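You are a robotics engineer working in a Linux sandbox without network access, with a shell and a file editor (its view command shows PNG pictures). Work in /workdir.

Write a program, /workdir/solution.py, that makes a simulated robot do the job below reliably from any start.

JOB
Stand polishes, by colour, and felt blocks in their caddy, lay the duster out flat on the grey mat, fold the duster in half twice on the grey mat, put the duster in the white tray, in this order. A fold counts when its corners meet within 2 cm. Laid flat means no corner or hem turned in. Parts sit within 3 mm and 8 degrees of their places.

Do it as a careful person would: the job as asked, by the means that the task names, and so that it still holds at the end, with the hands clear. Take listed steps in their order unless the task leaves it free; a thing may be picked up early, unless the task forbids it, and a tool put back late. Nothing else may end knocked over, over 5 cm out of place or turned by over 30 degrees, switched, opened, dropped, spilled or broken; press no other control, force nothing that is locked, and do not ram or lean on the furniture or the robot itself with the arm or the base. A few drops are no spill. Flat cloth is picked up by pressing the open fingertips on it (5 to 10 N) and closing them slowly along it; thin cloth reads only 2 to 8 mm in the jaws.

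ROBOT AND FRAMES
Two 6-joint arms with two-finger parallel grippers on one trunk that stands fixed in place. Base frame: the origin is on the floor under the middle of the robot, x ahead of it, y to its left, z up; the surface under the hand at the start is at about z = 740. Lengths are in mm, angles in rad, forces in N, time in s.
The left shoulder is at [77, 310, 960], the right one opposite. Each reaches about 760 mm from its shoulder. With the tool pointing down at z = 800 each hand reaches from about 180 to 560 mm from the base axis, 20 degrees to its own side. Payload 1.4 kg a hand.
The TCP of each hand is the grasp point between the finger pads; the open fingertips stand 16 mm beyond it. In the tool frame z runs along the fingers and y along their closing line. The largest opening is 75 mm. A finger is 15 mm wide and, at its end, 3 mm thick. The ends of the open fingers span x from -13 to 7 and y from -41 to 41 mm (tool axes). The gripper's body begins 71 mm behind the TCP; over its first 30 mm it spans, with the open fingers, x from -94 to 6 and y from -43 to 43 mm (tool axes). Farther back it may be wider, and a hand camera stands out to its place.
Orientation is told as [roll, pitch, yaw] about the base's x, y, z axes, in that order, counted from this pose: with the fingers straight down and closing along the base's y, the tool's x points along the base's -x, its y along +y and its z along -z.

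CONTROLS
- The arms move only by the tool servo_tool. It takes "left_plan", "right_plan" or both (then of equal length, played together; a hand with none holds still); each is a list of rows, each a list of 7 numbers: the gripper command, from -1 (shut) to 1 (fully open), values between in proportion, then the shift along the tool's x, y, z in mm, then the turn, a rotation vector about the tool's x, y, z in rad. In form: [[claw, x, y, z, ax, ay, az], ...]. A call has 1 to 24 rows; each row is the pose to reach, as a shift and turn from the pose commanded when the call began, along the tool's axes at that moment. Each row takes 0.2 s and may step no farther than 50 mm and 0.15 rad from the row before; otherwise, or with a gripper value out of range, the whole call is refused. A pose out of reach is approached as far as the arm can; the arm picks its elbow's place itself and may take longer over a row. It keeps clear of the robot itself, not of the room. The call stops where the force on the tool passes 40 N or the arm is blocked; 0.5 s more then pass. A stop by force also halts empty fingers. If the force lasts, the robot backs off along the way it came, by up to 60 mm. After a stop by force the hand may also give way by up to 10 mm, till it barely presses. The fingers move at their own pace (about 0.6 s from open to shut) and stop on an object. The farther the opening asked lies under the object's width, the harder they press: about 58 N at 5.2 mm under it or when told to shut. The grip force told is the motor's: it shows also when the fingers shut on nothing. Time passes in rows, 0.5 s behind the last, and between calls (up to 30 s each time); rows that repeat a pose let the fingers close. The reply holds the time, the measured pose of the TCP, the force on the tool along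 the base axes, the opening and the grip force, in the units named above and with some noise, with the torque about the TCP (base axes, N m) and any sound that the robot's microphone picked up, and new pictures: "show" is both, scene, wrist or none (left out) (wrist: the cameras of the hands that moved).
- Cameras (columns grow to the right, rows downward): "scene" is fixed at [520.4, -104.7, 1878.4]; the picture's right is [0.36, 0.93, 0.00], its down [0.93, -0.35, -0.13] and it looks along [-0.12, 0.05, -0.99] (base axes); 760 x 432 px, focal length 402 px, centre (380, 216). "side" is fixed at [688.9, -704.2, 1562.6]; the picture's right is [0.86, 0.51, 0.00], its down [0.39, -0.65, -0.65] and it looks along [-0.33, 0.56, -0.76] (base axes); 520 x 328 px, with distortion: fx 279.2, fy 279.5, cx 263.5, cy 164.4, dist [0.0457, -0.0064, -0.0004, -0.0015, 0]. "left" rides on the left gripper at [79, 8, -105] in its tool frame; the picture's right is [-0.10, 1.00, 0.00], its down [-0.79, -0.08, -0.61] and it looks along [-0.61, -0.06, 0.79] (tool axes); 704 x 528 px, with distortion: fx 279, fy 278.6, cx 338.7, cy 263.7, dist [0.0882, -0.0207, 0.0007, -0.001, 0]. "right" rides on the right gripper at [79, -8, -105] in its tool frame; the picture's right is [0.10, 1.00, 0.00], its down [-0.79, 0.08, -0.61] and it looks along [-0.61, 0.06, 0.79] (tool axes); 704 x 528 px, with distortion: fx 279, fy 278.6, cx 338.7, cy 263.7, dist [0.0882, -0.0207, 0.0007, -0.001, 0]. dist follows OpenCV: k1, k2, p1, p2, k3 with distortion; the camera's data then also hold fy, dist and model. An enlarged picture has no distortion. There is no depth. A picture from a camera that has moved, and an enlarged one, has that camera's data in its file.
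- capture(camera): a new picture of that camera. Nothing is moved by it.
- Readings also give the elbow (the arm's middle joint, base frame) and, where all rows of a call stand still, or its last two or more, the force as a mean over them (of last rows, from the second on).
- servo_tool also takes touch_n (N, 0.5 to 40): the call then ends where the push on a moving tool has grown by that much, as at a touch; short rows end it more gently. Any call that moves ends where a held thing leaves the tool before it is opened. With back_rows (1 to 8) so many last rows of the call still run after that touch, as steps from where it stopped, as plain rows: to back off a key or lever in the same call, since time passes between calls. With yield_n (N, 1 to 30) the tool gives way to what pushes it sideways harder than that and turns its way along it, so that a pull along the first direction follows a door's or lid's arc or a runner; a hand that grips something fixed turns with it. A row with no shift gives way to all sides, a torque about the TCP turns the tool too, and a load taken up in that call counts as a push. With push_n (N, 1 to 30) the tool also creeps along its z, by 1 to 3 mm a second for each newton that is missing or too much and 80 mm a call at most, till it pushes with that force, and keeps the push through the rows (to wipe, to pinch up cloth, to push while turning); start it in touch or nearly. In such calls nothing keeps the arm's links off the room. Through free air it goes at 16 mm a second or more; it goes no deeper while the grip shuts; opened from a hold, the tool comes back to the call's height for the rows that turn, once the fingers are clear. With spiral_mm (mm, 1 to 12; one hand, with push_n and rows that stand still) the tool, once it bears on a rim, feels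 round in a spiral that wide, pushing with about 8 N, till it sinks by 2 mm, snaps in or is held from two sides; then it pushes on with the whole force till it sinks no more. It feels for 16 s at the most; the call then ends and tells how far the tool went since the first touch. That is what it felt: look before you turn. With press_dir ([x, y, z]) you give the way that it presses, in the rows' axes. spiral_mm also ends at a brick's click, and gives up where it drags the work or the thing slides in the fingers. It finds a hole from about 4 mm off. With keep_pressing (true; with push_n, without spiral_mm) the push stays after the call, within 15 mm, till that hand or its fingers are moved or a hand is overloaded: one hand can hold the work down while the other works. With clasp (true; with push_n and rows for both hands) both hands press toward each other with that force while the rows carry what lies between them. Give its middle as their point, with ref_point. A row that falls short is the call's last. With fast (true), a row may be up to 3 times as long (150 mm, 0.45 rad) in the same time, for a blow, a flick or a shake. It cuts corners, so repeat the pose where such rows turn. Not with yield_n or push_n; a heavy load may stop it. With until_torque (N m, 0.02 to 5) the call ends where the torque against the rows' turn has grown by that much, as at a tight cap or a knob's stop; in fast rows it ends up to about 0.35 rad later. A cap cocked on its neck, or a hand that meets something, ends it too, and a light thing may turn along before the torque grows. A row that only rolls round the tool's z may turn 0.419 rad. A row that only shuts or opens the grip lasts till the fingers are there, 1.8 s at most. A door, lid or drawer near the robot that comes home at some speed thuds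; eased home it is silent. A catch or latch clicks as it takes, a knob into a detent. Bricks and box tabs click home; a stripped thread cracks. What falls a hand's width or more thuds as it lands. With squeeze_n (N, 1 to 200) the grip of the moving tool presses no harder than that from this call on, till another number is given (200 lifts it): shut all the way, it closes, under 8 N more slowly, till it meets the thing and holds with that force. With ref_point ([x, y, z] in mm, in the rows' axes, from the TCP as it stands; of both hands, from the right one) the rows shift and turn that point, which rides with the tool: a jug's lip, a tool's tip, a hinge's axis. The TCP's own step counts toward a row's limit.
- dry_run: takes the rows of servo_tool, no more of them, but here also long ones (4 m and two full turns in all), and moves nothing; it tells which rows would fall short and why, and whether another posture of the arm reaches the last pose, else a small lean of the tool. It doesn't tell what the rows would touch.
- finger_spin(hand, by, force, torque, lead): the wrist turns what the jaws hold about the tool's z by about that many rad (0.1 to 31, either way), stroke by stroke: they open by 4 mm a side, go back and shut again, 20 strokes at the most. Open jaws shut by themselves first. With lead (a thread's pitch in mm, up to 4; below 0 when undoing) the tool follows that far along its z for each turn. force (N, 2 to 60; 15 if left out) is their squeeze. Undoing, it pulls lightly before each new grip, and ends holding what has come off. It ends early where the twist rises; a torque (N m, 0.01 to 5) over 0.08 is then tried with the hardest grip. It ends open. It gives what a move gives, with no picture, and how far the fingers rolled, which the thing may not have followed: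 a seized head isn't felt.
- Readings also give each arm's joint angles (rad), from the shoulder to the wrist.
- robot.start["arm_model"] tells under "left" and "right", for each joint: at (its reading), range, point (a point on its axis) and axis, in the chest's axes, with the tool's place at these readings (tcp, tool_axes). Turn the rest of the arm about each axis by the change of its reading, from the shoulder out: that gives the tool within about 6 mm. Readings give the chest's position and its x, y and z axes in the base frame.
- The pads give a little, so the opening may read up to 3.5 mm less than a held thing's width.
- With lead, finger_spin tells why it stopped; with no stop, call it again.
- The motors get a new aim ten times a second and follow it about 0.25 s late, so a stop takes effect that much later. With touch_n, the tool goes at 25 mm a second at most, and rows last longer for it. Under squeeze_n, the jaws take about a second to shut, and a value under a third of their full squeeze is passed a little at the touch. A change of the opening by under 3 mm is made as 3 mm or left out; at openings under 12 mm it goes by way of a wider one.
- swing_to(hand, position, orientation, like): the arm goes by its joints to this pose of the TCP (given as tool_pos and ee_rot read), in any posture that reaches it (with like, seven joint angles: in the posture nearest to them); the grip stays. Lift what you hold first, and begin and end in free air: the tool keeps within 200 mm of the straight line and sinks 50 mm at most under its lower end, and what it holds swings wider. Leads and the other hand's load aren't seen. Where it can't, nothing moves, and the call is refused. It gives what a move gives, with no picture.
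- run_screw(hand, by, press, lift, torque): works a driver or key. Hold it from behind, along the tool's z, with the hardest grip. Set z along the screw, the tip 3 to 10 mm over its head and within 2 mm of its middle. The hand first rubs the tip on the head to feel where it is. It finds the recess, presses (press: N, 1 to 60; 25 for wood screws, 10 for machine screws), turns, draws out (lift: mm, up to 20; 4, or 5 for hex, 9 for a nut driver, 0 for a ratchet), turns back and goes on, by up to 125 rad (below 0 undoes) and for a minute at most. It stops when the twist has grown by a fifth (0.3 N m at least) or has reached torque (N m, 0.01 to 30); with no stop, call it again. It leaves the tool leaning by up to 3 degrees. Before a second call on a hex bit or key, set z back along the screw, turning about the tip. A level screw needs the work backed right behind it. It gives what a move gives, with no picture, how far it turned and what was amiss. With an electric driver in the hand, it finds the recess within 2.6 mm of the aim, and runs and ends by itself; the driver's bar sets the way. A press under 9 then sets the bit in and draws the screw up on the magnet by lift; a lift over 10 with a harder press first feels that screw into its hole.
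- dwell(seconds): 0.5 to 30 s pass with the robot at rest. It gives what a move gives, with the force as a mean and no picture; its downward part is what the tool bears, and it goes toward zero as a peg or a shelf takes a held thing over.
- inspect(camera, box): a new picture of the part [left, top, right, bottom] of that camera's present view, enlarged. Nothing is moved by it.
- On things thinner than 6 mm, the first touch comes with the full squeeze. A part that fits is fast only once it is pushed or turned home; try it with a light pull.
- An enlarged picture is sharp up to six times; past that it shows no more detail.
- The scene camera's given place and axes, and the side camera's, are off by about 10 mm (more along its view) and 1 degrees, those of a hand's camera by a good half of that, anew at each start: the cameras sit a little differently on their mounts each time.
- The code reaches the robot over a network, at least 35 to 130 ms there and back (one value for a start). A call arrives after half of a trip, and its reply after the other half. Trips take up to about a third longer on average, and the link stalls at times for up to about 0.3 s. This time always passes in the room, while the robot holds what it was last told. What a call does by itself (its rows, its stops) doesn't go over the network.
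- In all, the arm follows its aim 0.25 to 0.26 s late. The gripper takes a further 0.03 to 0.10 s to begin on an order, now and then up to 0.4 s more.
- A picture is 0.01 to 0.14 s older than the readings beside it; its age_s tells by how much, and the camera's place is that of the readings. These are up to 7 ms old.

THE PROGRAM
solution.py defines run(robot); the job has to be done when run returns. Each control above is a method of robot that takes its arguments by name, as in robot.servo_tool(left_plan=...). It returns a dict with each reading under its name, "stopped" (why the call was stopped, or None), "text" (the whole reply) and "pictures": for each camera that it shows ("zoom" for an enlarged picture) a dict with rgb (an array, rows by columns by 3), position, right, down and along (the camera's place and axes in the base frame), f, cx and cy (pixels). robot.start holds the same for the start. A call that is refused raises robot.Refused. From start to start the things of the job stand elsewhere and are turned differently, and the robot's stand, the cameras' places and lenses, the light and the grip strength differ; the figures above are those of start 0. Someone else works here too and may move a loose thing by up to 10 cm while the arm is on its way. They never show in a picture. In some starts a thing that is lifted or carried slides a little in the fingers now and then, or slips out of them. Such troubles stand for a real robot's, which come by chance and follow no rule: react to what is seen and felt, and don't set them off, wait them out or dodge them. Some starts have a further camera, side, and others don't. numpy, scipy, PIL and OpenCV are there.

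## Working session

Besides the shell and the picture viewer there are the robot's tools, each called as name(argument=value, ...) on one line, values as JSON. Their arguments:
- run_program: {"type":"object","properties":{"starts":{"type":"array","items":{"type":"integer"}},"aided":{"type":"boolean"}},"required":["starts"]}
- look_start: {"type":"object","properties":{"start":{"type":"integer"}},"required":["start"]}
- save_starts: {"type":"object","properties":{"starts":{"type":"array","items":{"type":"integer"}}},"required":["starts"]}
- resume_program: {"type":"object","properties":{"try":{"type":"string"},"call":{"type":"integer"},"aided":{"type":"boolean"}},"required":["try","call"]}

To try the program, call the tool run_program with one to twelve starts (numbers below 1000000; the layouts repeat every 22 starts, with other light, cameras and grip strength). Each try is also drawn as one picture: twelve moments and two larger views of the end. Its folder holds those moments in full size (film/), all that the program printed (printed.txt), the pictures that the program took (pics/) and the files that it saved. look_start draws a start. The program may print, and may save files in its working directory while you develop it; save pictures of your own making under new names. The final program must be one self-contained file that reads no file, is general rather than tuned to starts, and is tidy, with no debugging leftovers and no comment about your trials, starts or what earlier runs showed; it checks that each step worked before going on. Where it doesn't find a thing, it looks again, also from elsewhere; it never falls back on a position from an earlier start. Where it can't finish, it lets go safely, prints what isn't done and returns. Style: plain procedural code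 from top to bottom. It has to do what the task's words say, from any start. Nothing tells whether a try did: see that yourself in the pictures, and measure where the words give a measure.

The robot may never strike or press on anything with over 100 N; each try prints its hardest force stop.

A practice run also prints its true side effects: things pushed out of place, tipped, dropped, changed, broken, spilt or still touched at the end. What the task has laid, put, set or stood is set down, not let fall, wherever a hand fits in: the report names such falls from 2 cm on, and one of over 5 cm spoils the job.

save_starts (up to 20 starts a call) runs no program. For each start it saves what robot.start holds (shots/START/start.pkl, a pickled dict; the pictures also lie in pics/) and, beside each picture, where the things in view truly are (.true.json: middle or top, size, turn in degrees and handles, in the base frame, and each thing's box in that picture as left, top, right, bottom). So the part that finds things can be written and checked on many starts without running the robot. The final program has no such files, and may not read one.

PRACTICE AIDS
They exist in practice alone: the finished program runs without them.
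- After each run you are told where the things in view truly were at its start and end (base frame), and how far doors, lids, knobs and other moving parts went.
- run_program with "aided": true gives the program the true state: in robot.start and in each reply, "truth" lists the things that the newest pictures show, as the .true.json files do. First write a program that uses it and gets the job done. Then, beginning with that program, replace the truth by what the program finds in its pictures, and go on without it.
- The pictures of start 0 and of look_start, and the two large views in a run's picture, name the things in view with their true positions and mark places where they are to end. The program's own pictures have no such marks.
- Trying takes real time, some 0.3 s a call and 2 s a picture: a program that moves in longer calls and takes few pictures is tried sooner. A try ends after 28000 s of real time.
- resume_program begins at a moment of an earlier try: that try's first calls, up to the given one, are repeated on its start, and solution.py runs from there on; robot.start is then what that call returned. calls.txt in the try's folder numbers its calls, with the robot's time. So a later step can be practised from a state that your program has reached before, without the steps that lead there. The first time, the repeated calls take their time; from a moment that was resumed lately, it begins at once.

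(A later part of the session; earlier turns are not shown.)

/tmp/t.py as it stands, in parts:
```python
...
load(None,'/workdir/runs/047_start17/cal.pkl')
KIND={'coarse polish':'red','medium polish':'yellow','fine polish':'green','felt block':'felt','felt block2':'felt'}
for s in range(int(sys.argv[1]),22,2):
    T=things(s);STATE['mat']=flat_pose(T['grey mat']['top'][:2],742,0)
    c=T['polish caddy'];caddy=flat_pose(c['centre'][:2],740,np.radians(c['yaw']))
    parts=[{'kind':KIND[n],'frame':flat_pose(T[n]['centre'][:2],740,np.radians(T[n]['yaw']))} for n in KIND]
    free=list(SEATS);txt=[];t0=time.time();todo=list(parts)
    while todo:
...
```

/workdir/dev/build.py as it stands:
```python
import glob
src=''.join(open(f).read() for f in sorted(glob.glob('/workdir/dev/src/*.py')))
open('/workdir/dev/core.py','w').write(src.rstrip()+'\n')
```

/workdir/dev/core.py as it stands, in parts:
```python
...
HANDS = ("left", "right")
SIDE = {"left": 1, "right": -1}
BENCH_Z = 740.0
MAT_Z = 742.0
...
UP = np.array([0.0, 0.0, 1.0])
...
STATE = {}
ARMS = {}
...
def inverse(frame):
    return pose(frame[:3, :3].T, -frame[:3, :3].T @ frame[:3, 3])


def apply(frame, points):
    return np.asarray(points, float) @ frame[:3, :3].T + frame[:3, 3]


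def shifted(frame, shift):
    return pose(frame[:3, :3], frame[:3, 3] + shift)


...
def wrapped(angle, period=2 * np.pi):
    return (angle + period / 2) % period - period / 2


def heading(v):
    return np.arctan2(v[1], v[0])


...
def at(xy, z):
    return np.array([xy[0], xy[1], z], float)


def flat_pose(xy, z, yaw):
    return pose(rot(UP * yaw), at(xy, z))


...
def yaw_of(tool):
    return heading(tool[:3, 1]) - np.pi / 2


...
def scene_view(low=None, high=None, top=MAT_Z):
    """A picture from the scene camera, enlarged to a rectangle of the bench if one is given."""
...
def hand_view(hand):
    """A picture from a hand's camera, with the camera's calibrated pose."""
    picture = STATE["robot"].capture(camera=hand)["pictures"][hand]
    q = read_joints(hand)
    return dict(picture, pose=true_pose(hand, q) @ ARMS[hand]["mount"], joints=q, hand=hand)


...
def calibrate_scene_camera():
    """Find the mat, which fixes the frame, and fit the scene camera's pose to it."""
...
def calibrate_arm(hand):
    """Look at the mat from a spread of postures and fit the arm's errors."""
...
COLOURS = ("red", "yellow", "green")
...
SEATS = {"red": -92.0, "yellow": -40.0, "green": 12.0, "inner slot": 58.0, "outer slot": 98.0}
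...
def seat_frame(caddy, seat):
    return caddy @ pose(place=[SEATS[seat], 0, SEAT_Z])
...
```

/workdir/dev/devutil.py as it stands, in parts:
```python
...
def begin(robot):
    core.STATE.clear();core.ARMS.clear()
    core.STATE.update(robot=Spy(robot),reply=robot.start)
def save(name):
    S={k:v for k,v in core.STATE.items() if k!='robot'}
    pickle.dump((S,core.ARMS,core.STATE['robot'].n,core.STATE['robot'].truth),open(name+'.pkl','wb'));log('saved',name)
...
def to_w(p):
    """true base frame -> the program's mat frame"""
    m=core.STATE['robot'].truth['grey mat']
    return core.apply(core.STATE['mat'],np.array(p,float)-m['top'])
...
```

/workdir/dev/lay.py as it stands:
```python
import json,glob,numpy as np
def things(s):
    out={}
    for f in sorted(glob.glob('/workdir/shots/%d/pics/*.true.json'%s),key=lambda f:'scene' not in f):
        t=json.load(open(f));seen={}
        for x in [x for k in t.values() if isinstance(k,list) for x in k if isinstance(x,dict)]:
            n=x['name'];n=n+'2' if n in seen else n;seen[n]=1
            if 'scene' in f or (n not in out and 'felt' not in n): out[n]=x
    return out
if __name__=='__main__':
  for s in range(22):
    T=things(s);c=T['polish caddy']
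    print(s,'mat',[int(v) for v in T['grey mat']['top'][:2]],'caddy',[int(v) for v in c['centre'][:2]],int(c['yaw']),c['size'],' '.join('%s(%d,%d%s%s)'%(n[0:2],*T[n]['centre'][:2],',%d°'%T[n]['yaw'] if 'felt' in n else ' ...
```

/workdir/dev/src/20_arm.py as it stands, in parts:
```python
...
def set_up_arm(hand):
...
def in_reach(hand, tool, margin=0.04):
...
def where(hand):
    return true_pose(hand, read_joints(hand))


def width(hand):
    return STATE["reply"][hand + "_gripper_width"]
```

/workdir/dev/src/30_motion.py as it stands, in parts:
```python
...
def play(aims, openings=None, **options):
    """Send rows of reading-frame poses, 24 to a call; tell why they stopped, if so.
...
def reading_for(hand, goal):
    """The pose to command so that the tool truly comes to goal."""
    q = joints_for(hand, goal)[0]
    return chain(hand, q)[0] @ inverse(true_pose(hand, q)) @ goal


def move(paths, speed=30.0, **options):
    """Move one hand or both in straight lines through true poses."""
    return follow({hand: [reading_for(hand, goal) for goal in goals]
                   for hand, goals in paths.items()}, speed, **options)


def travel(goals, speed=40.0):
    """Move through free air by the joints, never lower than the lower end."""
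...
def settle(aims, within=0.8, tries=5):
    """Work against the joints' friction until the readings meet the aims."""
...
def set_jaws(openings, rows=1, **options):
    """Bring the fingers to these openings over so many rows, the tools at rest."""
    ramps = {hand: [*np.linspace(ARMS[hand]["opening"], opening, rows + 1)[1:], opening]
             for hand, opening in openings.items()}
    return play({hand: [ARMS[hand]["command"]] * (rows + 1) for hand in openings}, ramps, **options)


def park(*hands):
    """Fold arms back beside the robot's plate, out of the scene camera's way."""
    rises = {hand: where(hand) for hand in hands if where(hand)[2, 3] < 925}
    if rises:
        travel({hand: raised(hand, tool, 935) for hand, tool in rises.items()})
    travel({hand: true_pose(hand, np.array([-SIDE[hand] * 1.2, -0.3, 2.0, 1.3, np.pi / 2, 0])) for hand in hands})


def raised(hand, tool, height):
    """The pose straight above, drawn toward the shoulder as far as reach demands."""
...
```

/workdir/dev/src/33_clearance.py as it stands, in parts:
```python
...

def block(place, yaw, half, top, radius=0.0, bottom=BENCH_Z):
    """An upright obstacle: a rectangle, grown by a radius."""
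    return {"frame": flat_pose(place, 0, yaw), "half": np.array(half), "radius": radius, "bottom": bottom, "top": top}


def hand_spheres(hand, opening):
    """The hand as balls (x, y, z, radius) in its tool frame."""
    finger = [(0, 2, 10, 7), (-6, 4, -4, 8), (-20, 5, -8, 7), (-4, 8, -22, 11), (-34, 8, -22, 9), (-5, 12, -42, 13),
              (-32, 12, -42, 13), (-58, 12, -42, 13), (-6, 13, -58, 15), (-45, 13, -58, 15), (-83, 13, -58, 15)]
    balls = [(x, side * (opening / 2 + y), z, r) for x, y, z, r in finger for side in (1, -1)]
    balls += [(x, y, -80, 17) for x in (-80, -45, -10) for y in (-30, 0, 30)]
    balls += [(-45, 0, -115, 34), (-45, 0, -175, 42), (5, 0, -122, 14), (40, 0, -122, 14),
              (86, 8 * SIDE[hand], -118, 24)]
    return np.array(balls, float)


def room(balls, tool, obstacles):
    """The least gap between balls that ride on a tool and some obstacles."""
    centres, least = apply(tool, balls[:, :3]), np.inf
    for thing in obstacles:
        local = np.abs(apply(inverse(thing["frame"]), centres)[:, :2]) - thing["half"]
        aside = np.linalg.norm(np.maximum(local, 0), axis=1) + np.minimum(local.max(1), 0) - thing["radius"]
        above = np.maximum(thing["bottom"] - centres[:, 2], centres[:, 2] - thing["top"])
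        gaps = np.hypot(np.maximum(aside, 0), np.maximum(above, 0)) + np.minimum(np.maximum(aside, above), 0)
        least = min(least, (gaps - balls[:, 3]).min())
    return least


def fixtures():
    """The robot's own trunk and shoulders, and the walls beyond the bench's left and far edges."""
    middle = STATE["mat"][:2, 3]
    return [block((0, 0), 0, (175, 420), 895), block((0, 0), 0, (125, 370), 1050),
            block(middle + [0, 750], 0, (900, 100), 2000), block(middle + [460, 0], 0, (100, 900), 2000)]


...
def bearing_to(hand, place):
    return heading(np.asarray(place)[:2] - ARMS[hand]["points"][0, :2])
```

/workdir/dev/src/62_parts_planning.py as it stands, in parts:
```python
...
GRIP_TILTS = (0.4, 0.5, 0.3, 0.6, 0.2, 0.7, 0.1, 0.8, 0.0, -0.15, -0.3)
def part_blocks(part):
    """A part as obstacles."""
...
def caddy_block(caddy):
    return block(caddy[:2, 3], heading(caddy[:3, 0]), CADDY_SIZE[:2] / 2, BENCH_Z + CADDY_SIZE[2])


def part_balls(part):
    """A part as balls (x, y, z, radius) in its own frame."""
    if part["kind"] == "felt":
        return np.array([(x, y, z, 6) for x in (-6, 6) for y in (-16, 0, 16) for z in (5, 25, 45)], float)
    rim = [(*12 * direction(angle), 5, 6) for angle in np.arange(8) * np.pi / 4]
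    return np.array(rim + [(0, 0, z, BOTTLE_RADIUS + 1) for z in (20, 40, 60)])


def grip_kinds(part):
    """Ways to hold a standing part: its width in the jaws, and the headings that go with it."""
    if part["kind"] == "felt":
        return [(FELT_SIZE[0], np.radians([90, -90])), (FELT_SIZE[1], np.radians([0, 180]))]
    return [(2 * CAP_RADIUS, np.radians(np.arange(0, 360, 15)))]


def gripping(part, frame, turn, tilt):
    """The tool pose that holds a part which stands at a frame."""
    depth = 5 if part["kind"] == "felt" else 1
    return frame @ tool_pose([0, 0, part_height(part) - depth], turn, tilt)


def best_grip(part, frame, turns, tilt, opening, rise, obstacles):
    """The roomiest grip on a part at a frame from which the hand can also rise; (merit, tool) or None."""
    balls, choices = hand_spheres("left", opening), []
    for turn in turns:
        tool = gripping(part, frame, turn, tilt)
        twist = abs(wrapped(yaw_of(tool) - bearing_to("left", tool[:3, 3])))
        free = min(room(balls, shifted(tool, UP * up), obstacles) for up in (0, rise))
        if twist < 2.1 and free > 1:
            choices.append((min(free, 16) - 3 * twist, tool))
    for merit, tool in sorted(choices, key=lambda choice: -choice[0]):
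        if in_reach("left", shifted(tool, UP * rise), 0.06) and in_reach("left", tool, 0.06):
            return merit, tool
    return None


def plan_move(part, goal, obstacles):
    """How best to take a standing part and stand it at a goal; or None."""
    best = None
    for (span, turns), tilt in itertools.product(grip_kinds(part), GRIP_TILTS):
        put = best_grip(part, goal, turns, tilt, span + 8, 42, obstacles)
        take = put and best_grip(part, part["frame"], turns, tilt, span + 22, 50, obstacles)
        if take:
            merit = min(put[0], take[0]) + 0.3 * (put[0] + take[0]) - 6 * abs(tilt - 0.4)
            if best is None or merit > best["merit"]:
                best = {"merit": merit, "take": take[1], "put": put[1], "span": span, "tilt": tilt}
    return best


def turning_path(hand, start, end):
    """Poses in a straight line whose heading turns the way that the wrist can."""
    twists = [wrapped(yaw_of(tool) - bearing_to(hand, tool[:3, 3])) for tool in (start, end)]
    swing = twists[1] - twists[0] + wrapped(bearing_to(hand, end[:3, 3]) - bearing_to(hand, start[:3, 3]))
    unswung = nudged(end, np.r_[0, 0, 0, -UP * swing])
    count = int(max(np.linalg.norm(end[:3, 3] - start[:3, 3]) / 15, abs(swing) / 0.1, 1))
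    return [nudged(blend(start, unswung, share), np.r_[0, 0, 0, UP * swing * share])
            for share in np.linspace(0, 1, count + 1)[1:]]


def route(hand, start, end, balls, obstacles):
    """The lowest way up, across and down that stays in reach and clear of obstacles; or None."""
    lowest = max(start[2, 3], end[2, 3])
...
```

```bash
cd /workdir/dev; python3 - <<'P'
f='src/33_clearance.py';s=open(f).read()
a=s.index('def block(');b=s.index('def fixtures')
s=s[:a]+'''def block(place, yaw, half, top, radius=0.0, bottom=BENCH_Z):
    """An upright obstacle: a rectangle, grown by a radius."""
    return np.array([place[0], place[1], yaw, half[0], half[1], radius, bottom, top], float)


def hand_spheres(hand, opening):
    """The hand as balls (x, y, z, radius) in its tool frame."""
    finger = [(x, r - 0.5, z, r) for z, r, xs in ((13, 3, (-6, 0, 5)), (3, 4.5, (-13, -5, 3)), (-8, 6, (-21, -10, 1)),
                                                 (-22, 9, (-34, -18, -2)), (-42, 13, (-58, -32, -5)),
                                                 (-58, 15, (-83, -45, -6))) for x in xs]
    balls = [(x, side * (opening / 2 + y), z, r) for x, y, z, r in finger for side in (1, -1)]
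    balls += [(x, y, -80, 17) for x in (-80, -45, -10) for y in (-30, 0, 30)]
    balls += [(-45, 0, -115, 34), (-45, 0, -175, 42), (5, 0, -122, 14), (40, 0, -122, 14),
              (86, 8 * SIDE[hand], -118, 24)]
    return np.array(balls, float)


def room(balls, tool, obstacles):
    """The least gap between balls that ride on a tool and some obstacles."""
    centres = apply(tool, balls[:, :3])
    x, y, yaw, half_x, half_y, radius, bottom, top = np.array(obstacles).T[:, :, None]
    local = (centres[:, 0] - x + 1j * (centres[:, 1] - y)) * np.exp(-1j * yaw)
    aside = box_distance(np.abs(local.real) - half_x, np.abs(local.imag) - half_y) - radius
    above = np.maximum(bottom - centres[:, 2], centres[:, 2] - top)
    return (box_distance(aside, above) - balls[:, 3]).min()


def box_distance(a, b):
    """Signed distance from a box, given how far a point lies beyond two of its faces."""
    return np.hypot(np.maximum(a, 0), np.maximum(b, 0)) + np.minimum(np.maximum(a, b), 0)


'''+s[b:]
open(f,'w').write(s)
f='src/62_parts_planning.py';s=open(f).read()
a=s.index('def best_grip(');b=s.index('def turning_path')
s=s[:a]+'''def best_grip(part, frame, turns, tilt, opening, rise, obstacles):
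    """The roomiest grip on a part at a frame from which the hand can also rise; (merit, tool) or None."""
    balls, choices = hand_spheres("left", opening), []
    for turn in turns:
        tool = gripping(part, frame, turn, tilt)
        twist = abs(wrapped(yaw_of(tool) - bearing_to("left", tool[:3, 3])))
        raised_tool = shifted(tool, UP * rise)
        tips = room(balls[balls[:, 2] > -10], tool, obstacles)
        rest = min(room(balls[balls[:, 2] <= -10], tool, obstacles), room(balls, raised_tool, obstacles))
        if twist < 2.1 and tips > 1 and rest > 3:
            choices.append((min(3 * tips + 4, rest, 16) - 3 * twist, tool, raised_tool))
    for merit, tool, raised_tool in sorted(choices, key=lambda choice: -choice[0]):
        if in_reach("left", raised_tool, 0.06) and in_reach("left", tool, 0.06):
            return merit, tool
    return None


def plan_move(part, goal, obstacles):
    """How best to take a standing part and stand it at a goal; or None."""
    best = None
    for tilt, (span, turns) in itertools.product(GRIP_TILTS, grip_kinds(part)):
        put = best_grip(part, goal, turns, tilt, span + 7, 42, obstacles)
        take = put and best_grip(part, part["frame"], turns, tilt, span + 22, 50, obstacles)
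        if take:
            merit = min(put[0], take[0]) - 5 * abs(tilt - 0.4)
            if best is None or merit > best["merit"]:
                best = {"merit": merit, "take": take[1], "put": put[1], "span": span, "tilt": tilt}
            if merit > 9:
                break
    return best


def next_move(todo, caddy, taken):
    """Choose the part to move next: one that can go to its seat in comfort, else one to set aside."""
    slot = next((seat for seat in SEATS if seat not in COLOURS and seat not in taken), None)
    order = sorted(todo, key=lambda part: ("felt", "yellow", "red", "green").index(part["kind"]))
    moves = []
    for part in order:
        seat = slot if part["kind"] == "felt" else part["kind"]
        plan = plan_move(part, seat_frame(caddy, seat), obstacles_for(part, todo, caddy, taken))
        if plan:
            moves.append(dict(plan, part=part, seat=seat))
            if plan["merit"] > 3 and (seat != "green" or slot != "inner slot"):
                return moves[-1]
    for part in sorted(order, key=lambda part: part["kind"] != "felt"):
        for aside in (-60, 30, -120):
            spot = flat_pose([385, STATE["mat"][1, 3] + 120 + aside], MAT_Z, np.pi / 2)
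            obstacles = obstacles_for(part, todo, caddy, taken)
            plan = room(np.array([[0, 0, 40, 50.0]]), spot, obstacles) > 0 and plan_move(part, spot, obstacles)
            if plan and plan["merit"] > 0 and np.linalg.norm(spot[:2, 3] - part["frame"][:2, 3]) > 100:
                return dict(plan, part=part, seat=None, spot=spot)
    return max(moves, key=lambda plan: plan["merit"], default=None)


def seated_blocks(caddy, taken):
    parts = [{"kind": seat if seat in COLOURS else "felt", "frame": seat_frame(caddy, seat)} for seat in taken]
    return [caddy_block(caddy)] + [thing for part in parts for thing in part_blocks(part)]


def obstacles_for(part, todo, caddy, taken):
    others = [thing for other in todo if other is not part for thing in part_blocks(other)]
    return fixtures() + seated_blocks(caddy, taken) + others


'''+s[b:]
open(f,'w').write(s)
s=open('/tmp/t.py').read()
a=s.index('    free=list');
s=s[:a]+'''    taken=[];txt=[];t0=time.time();todo=list(parts)
    while todo and len(txt)<9:
        pl=next_move(todo,caddy,taken)
        if not pl: txt.append('STUCK '+str([p['kind'] for p in todo]));break
        p=pl['part'];ob=obstacles_for(p,todo,caddy,taken)
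        hold=inverse(pl['take'])@p['frame'];pb=part_balls(p);balls=np.vstack([hand_spheres('left',pl['span']),np.c_[apply(hold,pb[:,:3]),pb[:,3]]])
        r=route('left',shifted(pl['take'],UP*12),shifted(pl['put'],UP*40),balls,ob)
        txt.append('%s%s t%.1f m%d %s'%(p['kind'][0]+('w' if pl['span']>30 else ''),'' if pl['seat'] else ' ASIDE',pl['tilt'],pl['merit'],'z%d'%(max(t[2,3] for t in r)-pl['take'][2,3]) if r else 'NOROUTE'))
        if pl['seat']: taken.append(pl['seat']);todo=[o for o in todo if o is not p]
        else: p['frame']=pl['spot']
    print(s,' | '.join(txt),'%.0fs'%(time.time()-t0),flush=True)
'''
open('/tmp/t.py','w').write(s)
P
python3 build.py; export OMP_NUM_THREADS=1; (timeout 500 python3 /tmp/t.py 0 > /tmp/o0 & timeout 500 python3 /tmp/t.py 1 > /tmp/o1; wait); sort -n /tmp/o0 /tmp/o1
```

```text
0 f t0.6 m8 z119 | f t0.4 m6 z119 | y t0.4 m15 z119 | r t0.4 m15 z44 | g t0.4 m15 z44 5s
1 f t0.4 m13 z44 | fw t-0.1 m7 z119 | y t0.5 m15 z44 | r t0.6 m14 z104 | g t0.4 m15 z89 6s
2 f t0.4 m14 z104 | f t0.3 m8 z119 | y t0.4 m15 z44 | r t0.4 m15 z44 | g t0.4 m15 z119 4s
3 f t0.5 m14 z104 | y t0.6 m14 z44 | r t0.6 m14 z74 | g t0.5 m15 z89 | fw ASIDE t0.4 m12 z42 | f t0.5 m6 z87 14s
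4 f t0.4 m13 z104 | f t0.3 m7 z89 | y t0.4 m15 z44 | r t0.4 m13 z119 | g t0.4 m15 z44 2s
5 f t0.4 m14 z104 | fw t0.4 m12 z104 | y t0.4 m15 z44 | r t0.5 m15 z44 | g t0.4 m15 z44 2s
6 f t0.5 m11 z44 | y t0.4 m15 z44 | r t0.4 m15 z44 | g t0.5 m12 z44 | f ASIDE t0.4 m9 z42 | f t0.6 m4 z42 5s
7 f t0.4 m13 z44 | fw t-0.1 m7 z44 | y t0.7 m14 z89 | r t0.8 m13 z104 | g t0.5 m15 z44 6s
8 f t0.4 m13 z44 | fw t0.4 m11 z104 | y t0.4 m15 z44 | r t0.4 m15 z89 | g t0.4 m15 z89 1s
9 f t0.4 m12 z44 | fw t0.4 m12 z119 | y t0.5 m15 z89 | r t0.6 m14 z119 | g t0.4 m15 z44 4s
10 f t0.4 m11 z44 | f t0.4 m7 z104 | y t0.4 m14 z44 | r t0.4 m15 z104 | g t0.4 m15 z89 3s
11 fw t0.7 m9 z44 | y t0.4 m15 z44 | r t0.4 m15 z44 | g t0.4 m15 z104 | f ASIDE t0.4 m11 z42 | f t0.7 m1 z117 5s
12 f t0.5 m3 z119 | y t0.4 m15 z44 | r t0.4 m15 z44 | g t0.4 m15 z104 | fw ASIDE t0.4 m12 z42 | f t0.4 m7 z42 10s
13 fw t0.7 m12 z44 | y t0.4 m13 z119 | r t0.4 m15 z44 | g t0.5 m15 z119 | f ASIDE t0.4 m14 z42 | STUCK ['felt'] 4s
14 f t0.4 m10 z119 | fw t0.6 m11 z89 | y t0.4 m15 z44 | r t0.4 m14 z119 | g t0.4 m15 z89 2s
15 f t0.4 m14 z44 | fw t0.8 m4 z119 | y t0.4 m15 z44 | r t0.4 m15 z119 | g t0.4 m15 z44 3s
16 f t0.4 m12 z104 | y t0.4 m15 z89 | r t0.4 m15 z104 | g t0.4 m15 z119 | f ASIDE t-0.1 m10 z42 | f t0.3 m7 z42 8s
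17 f t0.4 m12 z119 | f t0.4 m8 z44 | y t0.5 m15 z44 | r t0.5 m15 z44 | g t0.5 m15 z89 6s
18 f t0.5 m14 z44 | f t0.5 m6 z104 | y t0.6 m14 z44 | r t0.6 m14 z44 | g t0.5 m15 z44 7s
19 f t0.4 m14 z44 | fw t0.1 m9 z119 | y t0.4 m15 z89 | r t0.5 m15 z104 | g t0.4 m15 z89 3s
20 f t0.4 m13 z119 | fw t0.5 m11 z89 | y t0.4 m15 z44 | r t0.4 m14 z44 | g t0.4 m15 z44 1s
21 f t0.4 m13 z44 | f t0.4 m6 z119 | y t0.6 m14 z44 | r t0.7 m12 z89 | g t0.5 m15 z44 6s
```

```bash
cd /workdir/dev; python3 - <<'P'
f='src/62_parts_planning.py';s=open(f).read()
a=s.index('def next_move(');b=s.index('def seated_blocks')
s=s[:a]+'''def next_move(todo, caddy, taken):
    """Choose the next move. Felt goes first, by way of the mat if it stands awkwardly, and the bottle beside it last."""
    slots = sorted((seat for seat in SEATS if seat not in COLOURS and seat not in taken),
                   key=lambda seat: -np.linalg.norm(seat_frame(caddy, seat)[:2, 3] - ARMS["left"]["points"][0, :2]))
    spots = [flat_pose([385, STATE["mat"][1, 3] + aside], MAT_Z, heading(caddy[:3, 0])) for aside in (70, 130, 0)]
    felts = [part for part in todo if part["kind"] == "felt"]
    loose = [part for part in felts if min(np.linalg.norm(spot[:2, 3] - part["frame"][:2, 3]) for spot in spots) > 15]
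    choices = [(part, seat, seat_frame(caddy, seat)) for seat in slots for part in felts]
    choices += [(part, None, spot) for spot in spots for part in loose]
    choices += [(part, seat, seat_frame(caddy, seat)) for seat in ("yellow", "red", "green") for part in todo
                if part["kind"] == seat]
    moves = []
    for part, seat, goal in choices:
        obstacles = obstacles_for(part, todo, caddy, taken)
        plan = (seat or room(np.array([[0, 0, 40, 50.0]]), goal, obstacles) > 0) and plan_move(part, goal, obstacles)
        if plan:
            moves.append(dict(plan, part=part, seat=seat, goal=goal))
            if plan["merit"] > 3:
                break
    return max(moves, key=lambda plan: plan["merit"], default=None)


'''+s[b:]
open(f,'w').write(s)
P
sed -i "s/pl\['spot'\]/pl['goal']/" /tmp/t.py; python3 build.py; export OMP_NUM_THREADS=1; (timeout 500 python3 /tmp/t.py 0 > /tmp/o0 & timeout 500 python3 /tmp/t.py 1 > /tmp/o1; wait); sort -n /tmp/o0 /tmp/o1 | grep -E 'ASIDE|STUCK|NOROUTE|m[0-3] |m-'
cat > p1.py <<'P'
from e2 import *
KIND={'coarse polish':'red','medium polish':'yellow','fine polish':'green','felt block':'felt','felt block2':'felt'}
def true_parts():
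    T=STATE['robot'].truth;y0=yaw_of(STATE['mat']);c=T['polish caddy']
    caddy=flat_pose(to_w(c['centre']),740,np.radians(c['yaw'])+y0)
    return caddy,[{'kind':KIND[n],'frame':flat_pose(to_w(T[n]['centre']),T[n]['foot_top_z'][0],np.radians(T[n]['yaw'])+y0)} for n in KIND if n in T]
DATA=[]
def keep(tag,v,**k):
    DATA.append(dict(tag=tag,view=v,truth=dict(STATE['robot'].truth),w=width('left'),tool=where('left'),**k));pickle.dump(DATA,open('data.pkl','wb'))
def aided_parts():
    h='left';m=STATE['mat'][:2,3]
    keep('scene',scene_view(m+[-215,150],m+[260,650],835))
    caddy,todo=true_parts();taken=[]
    while todo:
        pl=next_move(todo,caddy,taken);p=pl['part'];ob=obstacles_for(p,todo,caddy,taken);span=pl['span']
        over=shifted(pl['take'],UP*50);set_jaws({h:span+22})
        if where(h)[0,3]<200: travel({h:raised(h,over,940)})
        move({h:route(h,where(h),over,hand_spheres(h,span+22),ob+part_blocks(p))},35)
        settle({h:reading_for(h,over)},1.5,2);STATE['reply']=STATE['robot'].dwell(seconds=.5)
        keep('over',hand_view(h),part=dict(p),caddy=caddy,taken=list(taken))
        move({h:[pl['take']]},15);settle({h:reading_for(h,pl['take'])},1,3)
        set_jaws({h:0},5,squeeze_n=30);w0=width(h);hold=inverse(where(h))@p['frame'];pb=part_balls(p)
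        balls=np.vstack([hand_spheres(h,span),np.c_[apply(hold,pb[:,:3]),pb[:,3]]])
        move({h:[shifted(pl['take'],UP*12)]},10)
        over=shifted(pl['put'],UP*40)
        move({h:route(h,shifted(pl['take'],UP*12),over,balls,ob)},25)
        settle({h:reading_for(h,over)},.8,4);STATE['reply']=STATE['robot'].dwell(seconds=.5)
        keep('held',hand_view(h),part=dict(p),hold=hold,caddy=caddy,taken=list(taken),seat=pl['seat'])
        caddy2,parts=true_parts();q=min((o for o in parts if o['kind']==p['kind']),key=lambda o:np.linalg.norm(o['frame'][:2,3]-pl['goal'][:2,3]))
        err=q['frame'][:3,3]-pl['goal'][:3,3];e2=(where(h)@hold)[:3,3]-q['frame'][:3,3]
        put=shifted(pl['put'],-at(err,0));settle({h:reading_for(h,shifted(put,UP*36))},.8,4)
        st=move({h:[shifted(put,-UP*2)]},5);F=STATE['reply']['left_force'];z=where(h)[2,3]-put[2,3]
        log('PUT',p['kind'],pl['seat'],'tilt',pl['tilt'],'w',w0,width(h),'err',err,'model-true',e2,'z %.1f'%z,F,st)
        if z>10:
            r=play({h:[ARMS[h]['command']]*3},push_n=6,spiral_mm=5);log('spiral',STATE['reply']['text'][:300].replace('\n',' | '),where(h)[2,3]-put[2,3])
        set_jaws({h:span+7},3);move({h:[shifted(where(h),UP*40)]},12)
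        keep('after',hand_view(h),part=dict(p),caddy=caddy,taken=list(taken),seat=pl['seat'])
        if pl['seat']: taken.append(pl['seat']);todo=[o for o in todo if o is not p]
        else: p['frame']=pl['goal']
        caddy=true_parts()[0]
    park(h);keep('end',scene_view(m+[-215,150],m+[260,650],835))
P
cat > ../solution.py <<'P'
import sys,os; sys.path.insert(0,'/workdir/dev')
from p1 import *
def run(robot):
    begin(robot)
    for h in HANDS: set_up_arm(h)
    park(*HANDS);calibrate_scene_camera();calibrate_arm('left');save('cal')
    aided_parts()
P
```

```text
3 f t0.5 m14 z104 | fw ASIDE t0.4 m12 z42 | f t0.5 m6 z117 | y t0.6 m14 z44 | r t0.6 m14 z74 | g t0.5 m15 z89 12s
6 f t0.6 m3 z44 | f t0.5 m3 z44 | y t0.4 m15 z44 | r t0.4 m15 z44 | g t0.5 m12 z44 4s
11 fw t0.8 m9 z44 | f ASIDE t0.1 m10 z42 | fw t0.7 m10 z102 | y t0.4 m15 z44 | r t0.4 m15 z44 | g t0.4 m15 z104 4s
12 f t0.8 m10 z119 | fw ASIDE t0.4 m12 z42 | f t0.4 m7 z87 | y t0.4 m15 z44 | r t0.4 m15 z44 | g t0.4 m15 z104 7s
13 fw t0.7 m12 z44 | fw ASIDE t0.4 m12 z42 | y t0.4 m13 z119 | r t0.4 m15 z44 | g t0.5 m15 z119 | STUCK ['felt'] 6s
16 f t0.4 m12 z119 | f ASIDE t-0.1 m10 z42 | f t0.3 m8 z87 | y t0.4 m15 z89 | r t0.4 m15 z104 | g t0.4 m15 z119 6s
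```

run_program(starts=[0,3,5,7,11,13,16,19], aided=true)

```text
start 0: the program ran to its end; ended at 248 s after 159 calls; force stops 0; side effects: none; picture: runs/051_start0/film.png
truly, at the start (base frame, mm): polish caddy middle [556.0, 348.0, 757.0], turned 83.0 degrees; coarse polish middle [439.0, 284.0, 786.0], turned -103.0 degrees; medium polish middle [328.0, 224.0, 786.0], turned -22.0 degrees; fine polish middle [454.0, 396.0, 786.0], turned 95.0 degrees; felt block middle [388.0, 392.0, 772.0], turned 153.0 degrees; felt block middle [422.0, 205.0, 772.0], turned 134.0 degrees; duster middle [405.0, -380.0, 750.0], its own corners [[315.0, -250.0, 741.0], [282.0, -456.0, 741.0], [477.0, -502.0, 741.0], [502.0, -267.0, 741.0]], 52% lying open; grey mat top [475.0, -30.0, 742.0], turned -90.0 degrees; white tray top [663.0, -394.0, 744.0], turned -77.0 degrees
truly, at the end (base frame, mm): polish caddy middle [549.0, 347.0, 757.0], turned 79.0 degrees; coarse polish middle [470.0, 264.0, 786.0], turned -137.0 degrees; medium polish middle [541.0, 309.0, 794.0], turned 0.0 degrees; fine polish middle [551.0, 359.0, 794.0], turned 79.0 degrees; felt block middle [567.0, 444.0, 780.0], turned -101.0 degrees; felt block middle [559.0, 406.0, 780.0], turned -101.0 degrees; duster middle [405.0, -380.0, 750.0], its own corners [[315.0, -250.0, 741.0], [282.0, -456.0, 741.0], [477.0, -502.0, 741.0], [502.0, -267.0, 741.0]], 52% lying open; grey mat top [475.0, -30.0, 742.0], turned -90.0 degrees; white tray top [663.0, -394.0, 744.0], turned -77.0 degrees

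start 3: the program ran to its end; ended at 258 s after 182 calls; force stops 0; side effects: none; picture: runs/051_start3/film.png
truly, at the start (base frame, mm): polish caddy middle [589.0, 420.0, 757.0], turned 112.0 degrees; coarse polish middle [455.0, 392.0, 786.0], turned -70.0 degrees; medium polish middle [458.0, 278.0, 787.0], turned 126.0 degrees; fine polish middle [385.0, 570.0, 786.0], turned -64.0 degrees; felt block middle [318.0, 472.0, 772.0], turned 108.0 degrees; felt block middle [353.0, 387.0, 772.0], turned -59.0 degrees; duster middle [388.0, -279.0, 740.0], its own corners [[237.0, -125.0, 720.0], [238.0, -426.0, 728.0], [538.0, -427.0, 741.0], [533.0, -125.0, 742.0]], 100% lying open; grey mat top [475.0, 70.0, 742.0], turned -90.0 degrees; white tray top [687.0, -272.0, 744.0], turned -82.0 degrees
truly, at the end (base frame, mm): polish caddy middle [591.0, 421.0, 757.0], turned 111.0 degrees; coarse polish middle [624.0, 336.0, 794.0], turned -70.0 degrees; medium polish middle [606.0, 385.0, 794.0], turned 143.0 degrees; fine polish middle [587.0, 432.0, 794.0], turned -100.0 degrees; felt block middle [556.0, 512.0, 780.0], turned -69.0 degrees; felt block middle [569.0, 475.0, 780.0], turned -69.0 degrees; duster middle [388.0, -279.0, 740.0], its own corners [[237.0, -125.0, 720.0], [238.0, -426.0, 728.0], [538.0, -427.0, 741.0], [533.0, -125.0, 742.0]], 100% lying open; grey mat top [475.0, 70.0, 742.0], turned -90.0 degrees; white tray top [687.0, -272.0, 744.0], turned -82.0 degrees

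start 5: the program ran to its end; ended at 195 s after 146 calls; force stops 0; side effects: none; picture: runs/051_start5/film.png
truly, at the start (base frame, mm): polish caddy middle [496.0, 501.0, 757.0], turned -97.0 degrees; coarse polish middle [398.0, 559.0, 786.0], turned 70.0 degrees; medium polish middle [373.0, 433.0, 786.0], turned 101.0 degrees; fine polish middle [336.0, 500.0, 786.0], turned -142.0 degrees; felt block middle [281.0, 608.0, 772.0], turned -58.0 degrees; felt block middle [265.0, 412.0, 772.0], turned -84.0 degrees; duster middle [357.0, -162.0, 741.0], its own corners [[203.0, -3.0, 741.0], [199.0, -304.0, 741.0], [503.0, -314.0, 741.0], [506.0, -14.0, 744.0]], 100% lying open; grey mat top [425.0, 170.0, 742.0], turned -90.0 degrees; white tray top [615.0, -155.0, 744.0], turned -88.0 degrees; tray middle [615.0, -155.0, 752.0], turned -88.0 degrees
truly, at the end (base frame, mm): polish caddy middle [496.0, 501.0, 757.0], turned -97.0 degrees; coarse polish middle [507.0, 591.0, 794.0], turned 69.0 degrees; medium polish middle [501.0, 540.0, 794.0], turned 99.0 degrees; fine polish middle [495.0, 489.0, 794.0], turned -156.0 degrees; felt block middle [489.0, 443.0, 780.0], turned -97.0 degrees; felt block middle [484.0, 404.0, 780.0], turned -97.0 degrees; duster middle [357.0, -162.0, 741.0], its own corners [[203.0, -3.0, 741.0], [199.0, -304.0, 741.0], [503.0, -314.0, 741.0], [506.0, -14.0, 744.0]], 100% lying open; grey mat top [425.0, 170.0, 742.0], turned -90.0 degrees; white tray top [615.0, -155.0, 744.0], turned -88.0 degrees

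start 7: the program ran to its end; ended at 205 s after 156 calls; force stops 0; side effects: none; picture: runs/051_start7/film.png
truly, at the start (base frame, mm): polish caddy middle [581.0, 479.0, 757.0], turned -109.0 degrees; coarse polish middle [408.0, 454.0, 786.0], turned 50.0 degrees; medium polish middle [449.0, 345.0, 786.0], turned 28.0 degrees; fine polish middle [425.0, 568.0, 786.0], turned 168.0 degrees; felt block middle [321.0, 576.0, 772.0], turned 9.0 degrees; felt block middle [315.0, 399.0, 772.0], turned 22.0 degrees; duster middle [399.0, -238.0, 742.0], its own corners [[263.0, -64.0, 743.0], [237.0, -363.0, 718.0], [529.0, -403.0, 741.0], [562.0, -117.0, 741.0]], 100% lying open; grey mat top [475.0, 120.0, 742.0], turned -90.0 degrees; white tray top [671.0, -224.0, 744.0], turned -64.0 degrees
truly, at the end (base frame, mm): polish caddy middle [581.0, 479.0, 757.0], turned -109.0 degrees; coarse polish middle [611.0, 566.0, 794.0], turned 70.0 degrees; medium polish middle [593.0, 516.0, 794.0], turned 41.0 degrees; fine polish middle [122.0, 474.0, 953.0], turned -155.0 degrees; felt block middle [561.0, 423.0, 780.0], turned -109.0 degrees; felt block middle [549.0, 386.0, 780.0], turned 71.0 degrees; duster middle [399.0, -238.0, 742.0], its own corners [[263.0, -64.0, 743.0], [237.0, -363.0, 718.0], [529.0, -403.0, 741.0], [562.0, -117.0, 741.0]], 100% lying open; grey mat top [475.0, 120.0, 742.0], turned -90.0 degrees; white tray top [671.0, -224.0, 744.0], turned -64.0 degrees

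start 11: the program ran to its end; ended at 231 s after 158 calls; force stops 0; side effects: none; picture: runs/051_start11/film.png
truly, at the start (base frame, mm): polish caddy middle [552.0, 415.0, 757.0], turned 69.0 degrees; coarse polish middle [384.0, 261.0, 786.0], turned 53.0 degrees; medium polish middle [501.0, 232.0, 786.0], turned 94.0 degrees; fine polish middle [396.0, 328.0, 786.0], turned -80.0 degrees; felt block middle [312.0, 366.0, 772.0], turned 100.0 degrees; felt block middle [329.0, 229.0, 772.0], turned 177.0 degrees; duster middle [390.0, -365.0, 740.0], its own corners [[238.0, -207.0, 728.0], [237.0, -509.0, 727.0], [537.0, -516.0, 741.0], [538.0, -214.0, 744.0]], 100% lying open; grey mat top [475.0, -30.0, 742.0], turned -90.0 degrees; white tray top [663.0, -352.0, 744.0], turned -90.0 degrees
truly, at the end (base frame, mm): polish caddy middle [546.0, 413.0, 757.0], turned 67.0 degrees; coarse polish middle [510.0, 330.0, 794.0], turned 68.0 degrees; medium polish middle [530.0, 377.0, 794.0], turned 115.0 degrees; fine polish middle [551.0, 425.0, 794.0], turned -82.0 degrees; felt block middle [585.0, 505.0, 781.0], turned 67.0 degrees; felt block middle [573.0, 478.0, 798.0], turned -113.0 degrees; duster middle [390.0, -365.0, 740.0], its own corners [[238.0, -207.0, 728.0], [237.0, -509.0, 727.0], [537.0, -516.0, 741.0], [538.0, -214.0, 744.0]], 100% lying open; grey mat top [475.0, -30.0, 742.0], turned -90.0 degrees; white tray top [663.0, -352.0, 744.0], turned -90.0 degrees

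start 13: the program crashed; ended at 214 s after 137 calls; force stops 0; side effects: pk fine is still touched; picture: runs/051_start13/film.png
truly, at the start (base frame, mm): polish caddy middle [567.0, 471.0, 757.0], turned -22.0 degrees; coarse polish middle [391.0, 424.0, 786.0], turned -89.0 degrees; medium polish middle [312.0, 363.0, 786.0], turned 55.0 degrees; fine polish middle [367.0, 517.0, 786.0], turned 176.0 degrees; felt block middle [309.0, 620.0, 772.0], turned -163.0 degrees; felt block middle [398.0, 362.0, 772.0], turned -94.0 degrees; duster middle [399.0, -208.0, 741.0], its own corners [[242.0, -52.0, 737.0], [244.0, -354.0, 738.0], [547.0, -358.0, 741.0], [545.0, -56.0, 746.0]], 100% lying open; grey mat top [475.0, 120.0, 742.0], turned -90.0 degrees; white tray top [679.0, -205.0, 744.0], turned -79.0 degrees
truly, at the end (base frame, mm): polish caddy middle [579.0, 467.0, 757.0], turned -18.0 degrees; coarse polish middle [493.0, 496.0, 794.0], turned -78.0 degrees; medium polish middle [542.0, 480.0, 794.0], turned 44.0 degrees; fine polish middle [358.0, 513.0, 787.0], turned 176.0 degrees; felt block middle [681.0, 447.0, 785.0], turned 135.0 degrees; felt block middle [636.0, 450.0, 780.0], turned 163.0 degrees; duster middle [399.0, -208.0, 741.0], its own corners [[242.0, -52.0, 737.0], [244.0, -354.0, 738.0], [547.0, -358.0, 741.0], [545.0, -56.0, 746.0]], 100% lying open; grey mat top [475.0, 120.0, 742.0], turned -90.0 degrees; white tray top [679.0, -205.0, 744.0], turned -79.0 degrees; small enamel tin middle [770.0, 530.0, 776.0], turned -65.0 degrees; wood stain tin middle [750.0, 650.0, 799.0], turned -105.0 degrees
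Traceback (most recent call last):
  File "solution.py", line 7, in run
    aided_parts()
    ~~~~~~~~~~~^^
  File "/workdir/dev/p1.py", line 26, in aided_parts
    move({h:route(h,shifted(pl['take'],UP*12),over,balls,ob)},25)
    ~~~~^^^^^^^^^^^^^^^^^^^^^^^^^^^^^^^^^^^^^^^^^^^^^^^^^^^^^^^^^
  File "/workdir/dev/core.py", line 314, in move
    return follow({hand: [reading_for(hand, goal) for goal in goals]
                                                              ^^^^^
TypeError: 'NoneType' object is not iterable

start 16: the program ran to its end; ended at 255 s after 166 calls; force stops 0; side effects: pk fine is still touched; picture: runs/051_start16/film.png
truly, at the start (base frame, mm): polish caddy middle [532.0, 384.0, 757.0], turned -87.0 degrees; coarse polish middle [416.0, 338.0, 786.0], turned 100.0 degrees; medium polish middle [412.0, 267.0, 786.0], turned 71.0 degrees; fine polish middle [465.0, 550.0, 786.0], turned 46.0 degrees; felt block middle [344.0, 400.0, 772.0], turned -5.0 degrees; felt block middle [249.0, 352.0, 772.0], turned 44.0 degrees; duster middle [346.0, -309.0, 741.0], its own corners [[185.0, -161.0, 726.0], [198.0, -463.0, 741.0], [502.0, -451.0, 741.0], [484.0, -150.0, 746.0]], 100% lying open; grey mat top [425.0, 20.0, 742.0], turned -90.0 degrees; white tray top [610.0, -291.0, 744.0], turned -83.0 degrees
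truly, at the end (base frame, mm): polish caddy middle [526.0, 380.0, 757.0], turned -91.0 degrees; coarse polish middle [528.0, 471.0, 794.0], turned 103.0 degrees; medium polish middle [372.0, 318.0, 756.0], turned -125.0 degrees; fine polish middle [125.0, 467.0, 957.0], turned 80.0 degrees; felt block middle [523.0, 282.0, 780.0], turned -91.0 degrees; felt block middle [525.0, 321.0, 780.0], turned 89.0 degrees; duster middle [346.0, -309.0, 741.0], its own corners [[185.0, -161.0, 726.0], [198.0, -463.0, 741.0], [502.0, -451.0, 741.0], [484.0, -150.0, 746.0]], 100% lying open; grey mat top [425.0, 20.0, 742.0], turned -90.0 degrees; white tray top [610.0, -291.0, 744.0], turned -83.0 degrees

start 19: the program ran to its end; ended at 228 s after 159 calls; force stops 0; side effects: none; picture: runs/051_start19/film.png
truly, at the start (base frame, mm): polish caddy middle [536.0, 440.0, 757.0], turned -100.0 degrees; coarse polish middle [416.0, 419.0, 786.0], turned -70.0 degrees; medium polish middle [410.0, 290.0, 786.0], turned -78.0 degrees; fine polish middle [418.0, 546.0, 786.0], turned -127.0 degrees; felt block middle [356.0, 362.0, 772.0], turned 137.0 degrees; felt block middle [311.0, 279.0, 774.0], turned -159.0 degrees; duster middle [394.0, -258.0, 741.0], its own corners [[240.0, -99.0, 734.0], [238.0, -402.0, 732.0], [540.0, -410.0, 741.0], [542.0, -108.0, 746.0]], 100% lying open; grey mat top [475.0, 70.0, 742.0], turned -90.0 degrees; white tray top [653.0, -279.0, 744.0], turned -94.0 degrees; tray middle [653.0, -279.0, 752.0], turned -94.0 degrees
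truly, at the end (base frame, mm): polish caddy middle [536.0, 440.0, 757.0], turned -99.0 degrees; coarse polish middle [550.0, 531.0, 794.0], turned -64.0 degrees; medium polish middle [543.0, 479.0, 794.0], turned -54.0 degrees; fine polish middle [533.0, 428.0, 794.0], turned -159.0 degrees; felt block middle [526.0, 382.0, 780.0], turned 81.0 degrees; felt block middle [519.0, 344.0, 780.0], turned 81.0 degrees; duster middle [394.0, -258.0, 741.0], its own corners [[240.0, -99.0, 734.0], [238.0, -402.0, 732.0], [540.0, -410.0, 741.0], [542.0, -108.0, 746.0]], 100% lying open; grey mat top [475.0, 70.0, 742.0], turned -90.0 degrees; white tray top [653.0, -279.0, 744.0], turned -94.0 degrees
```

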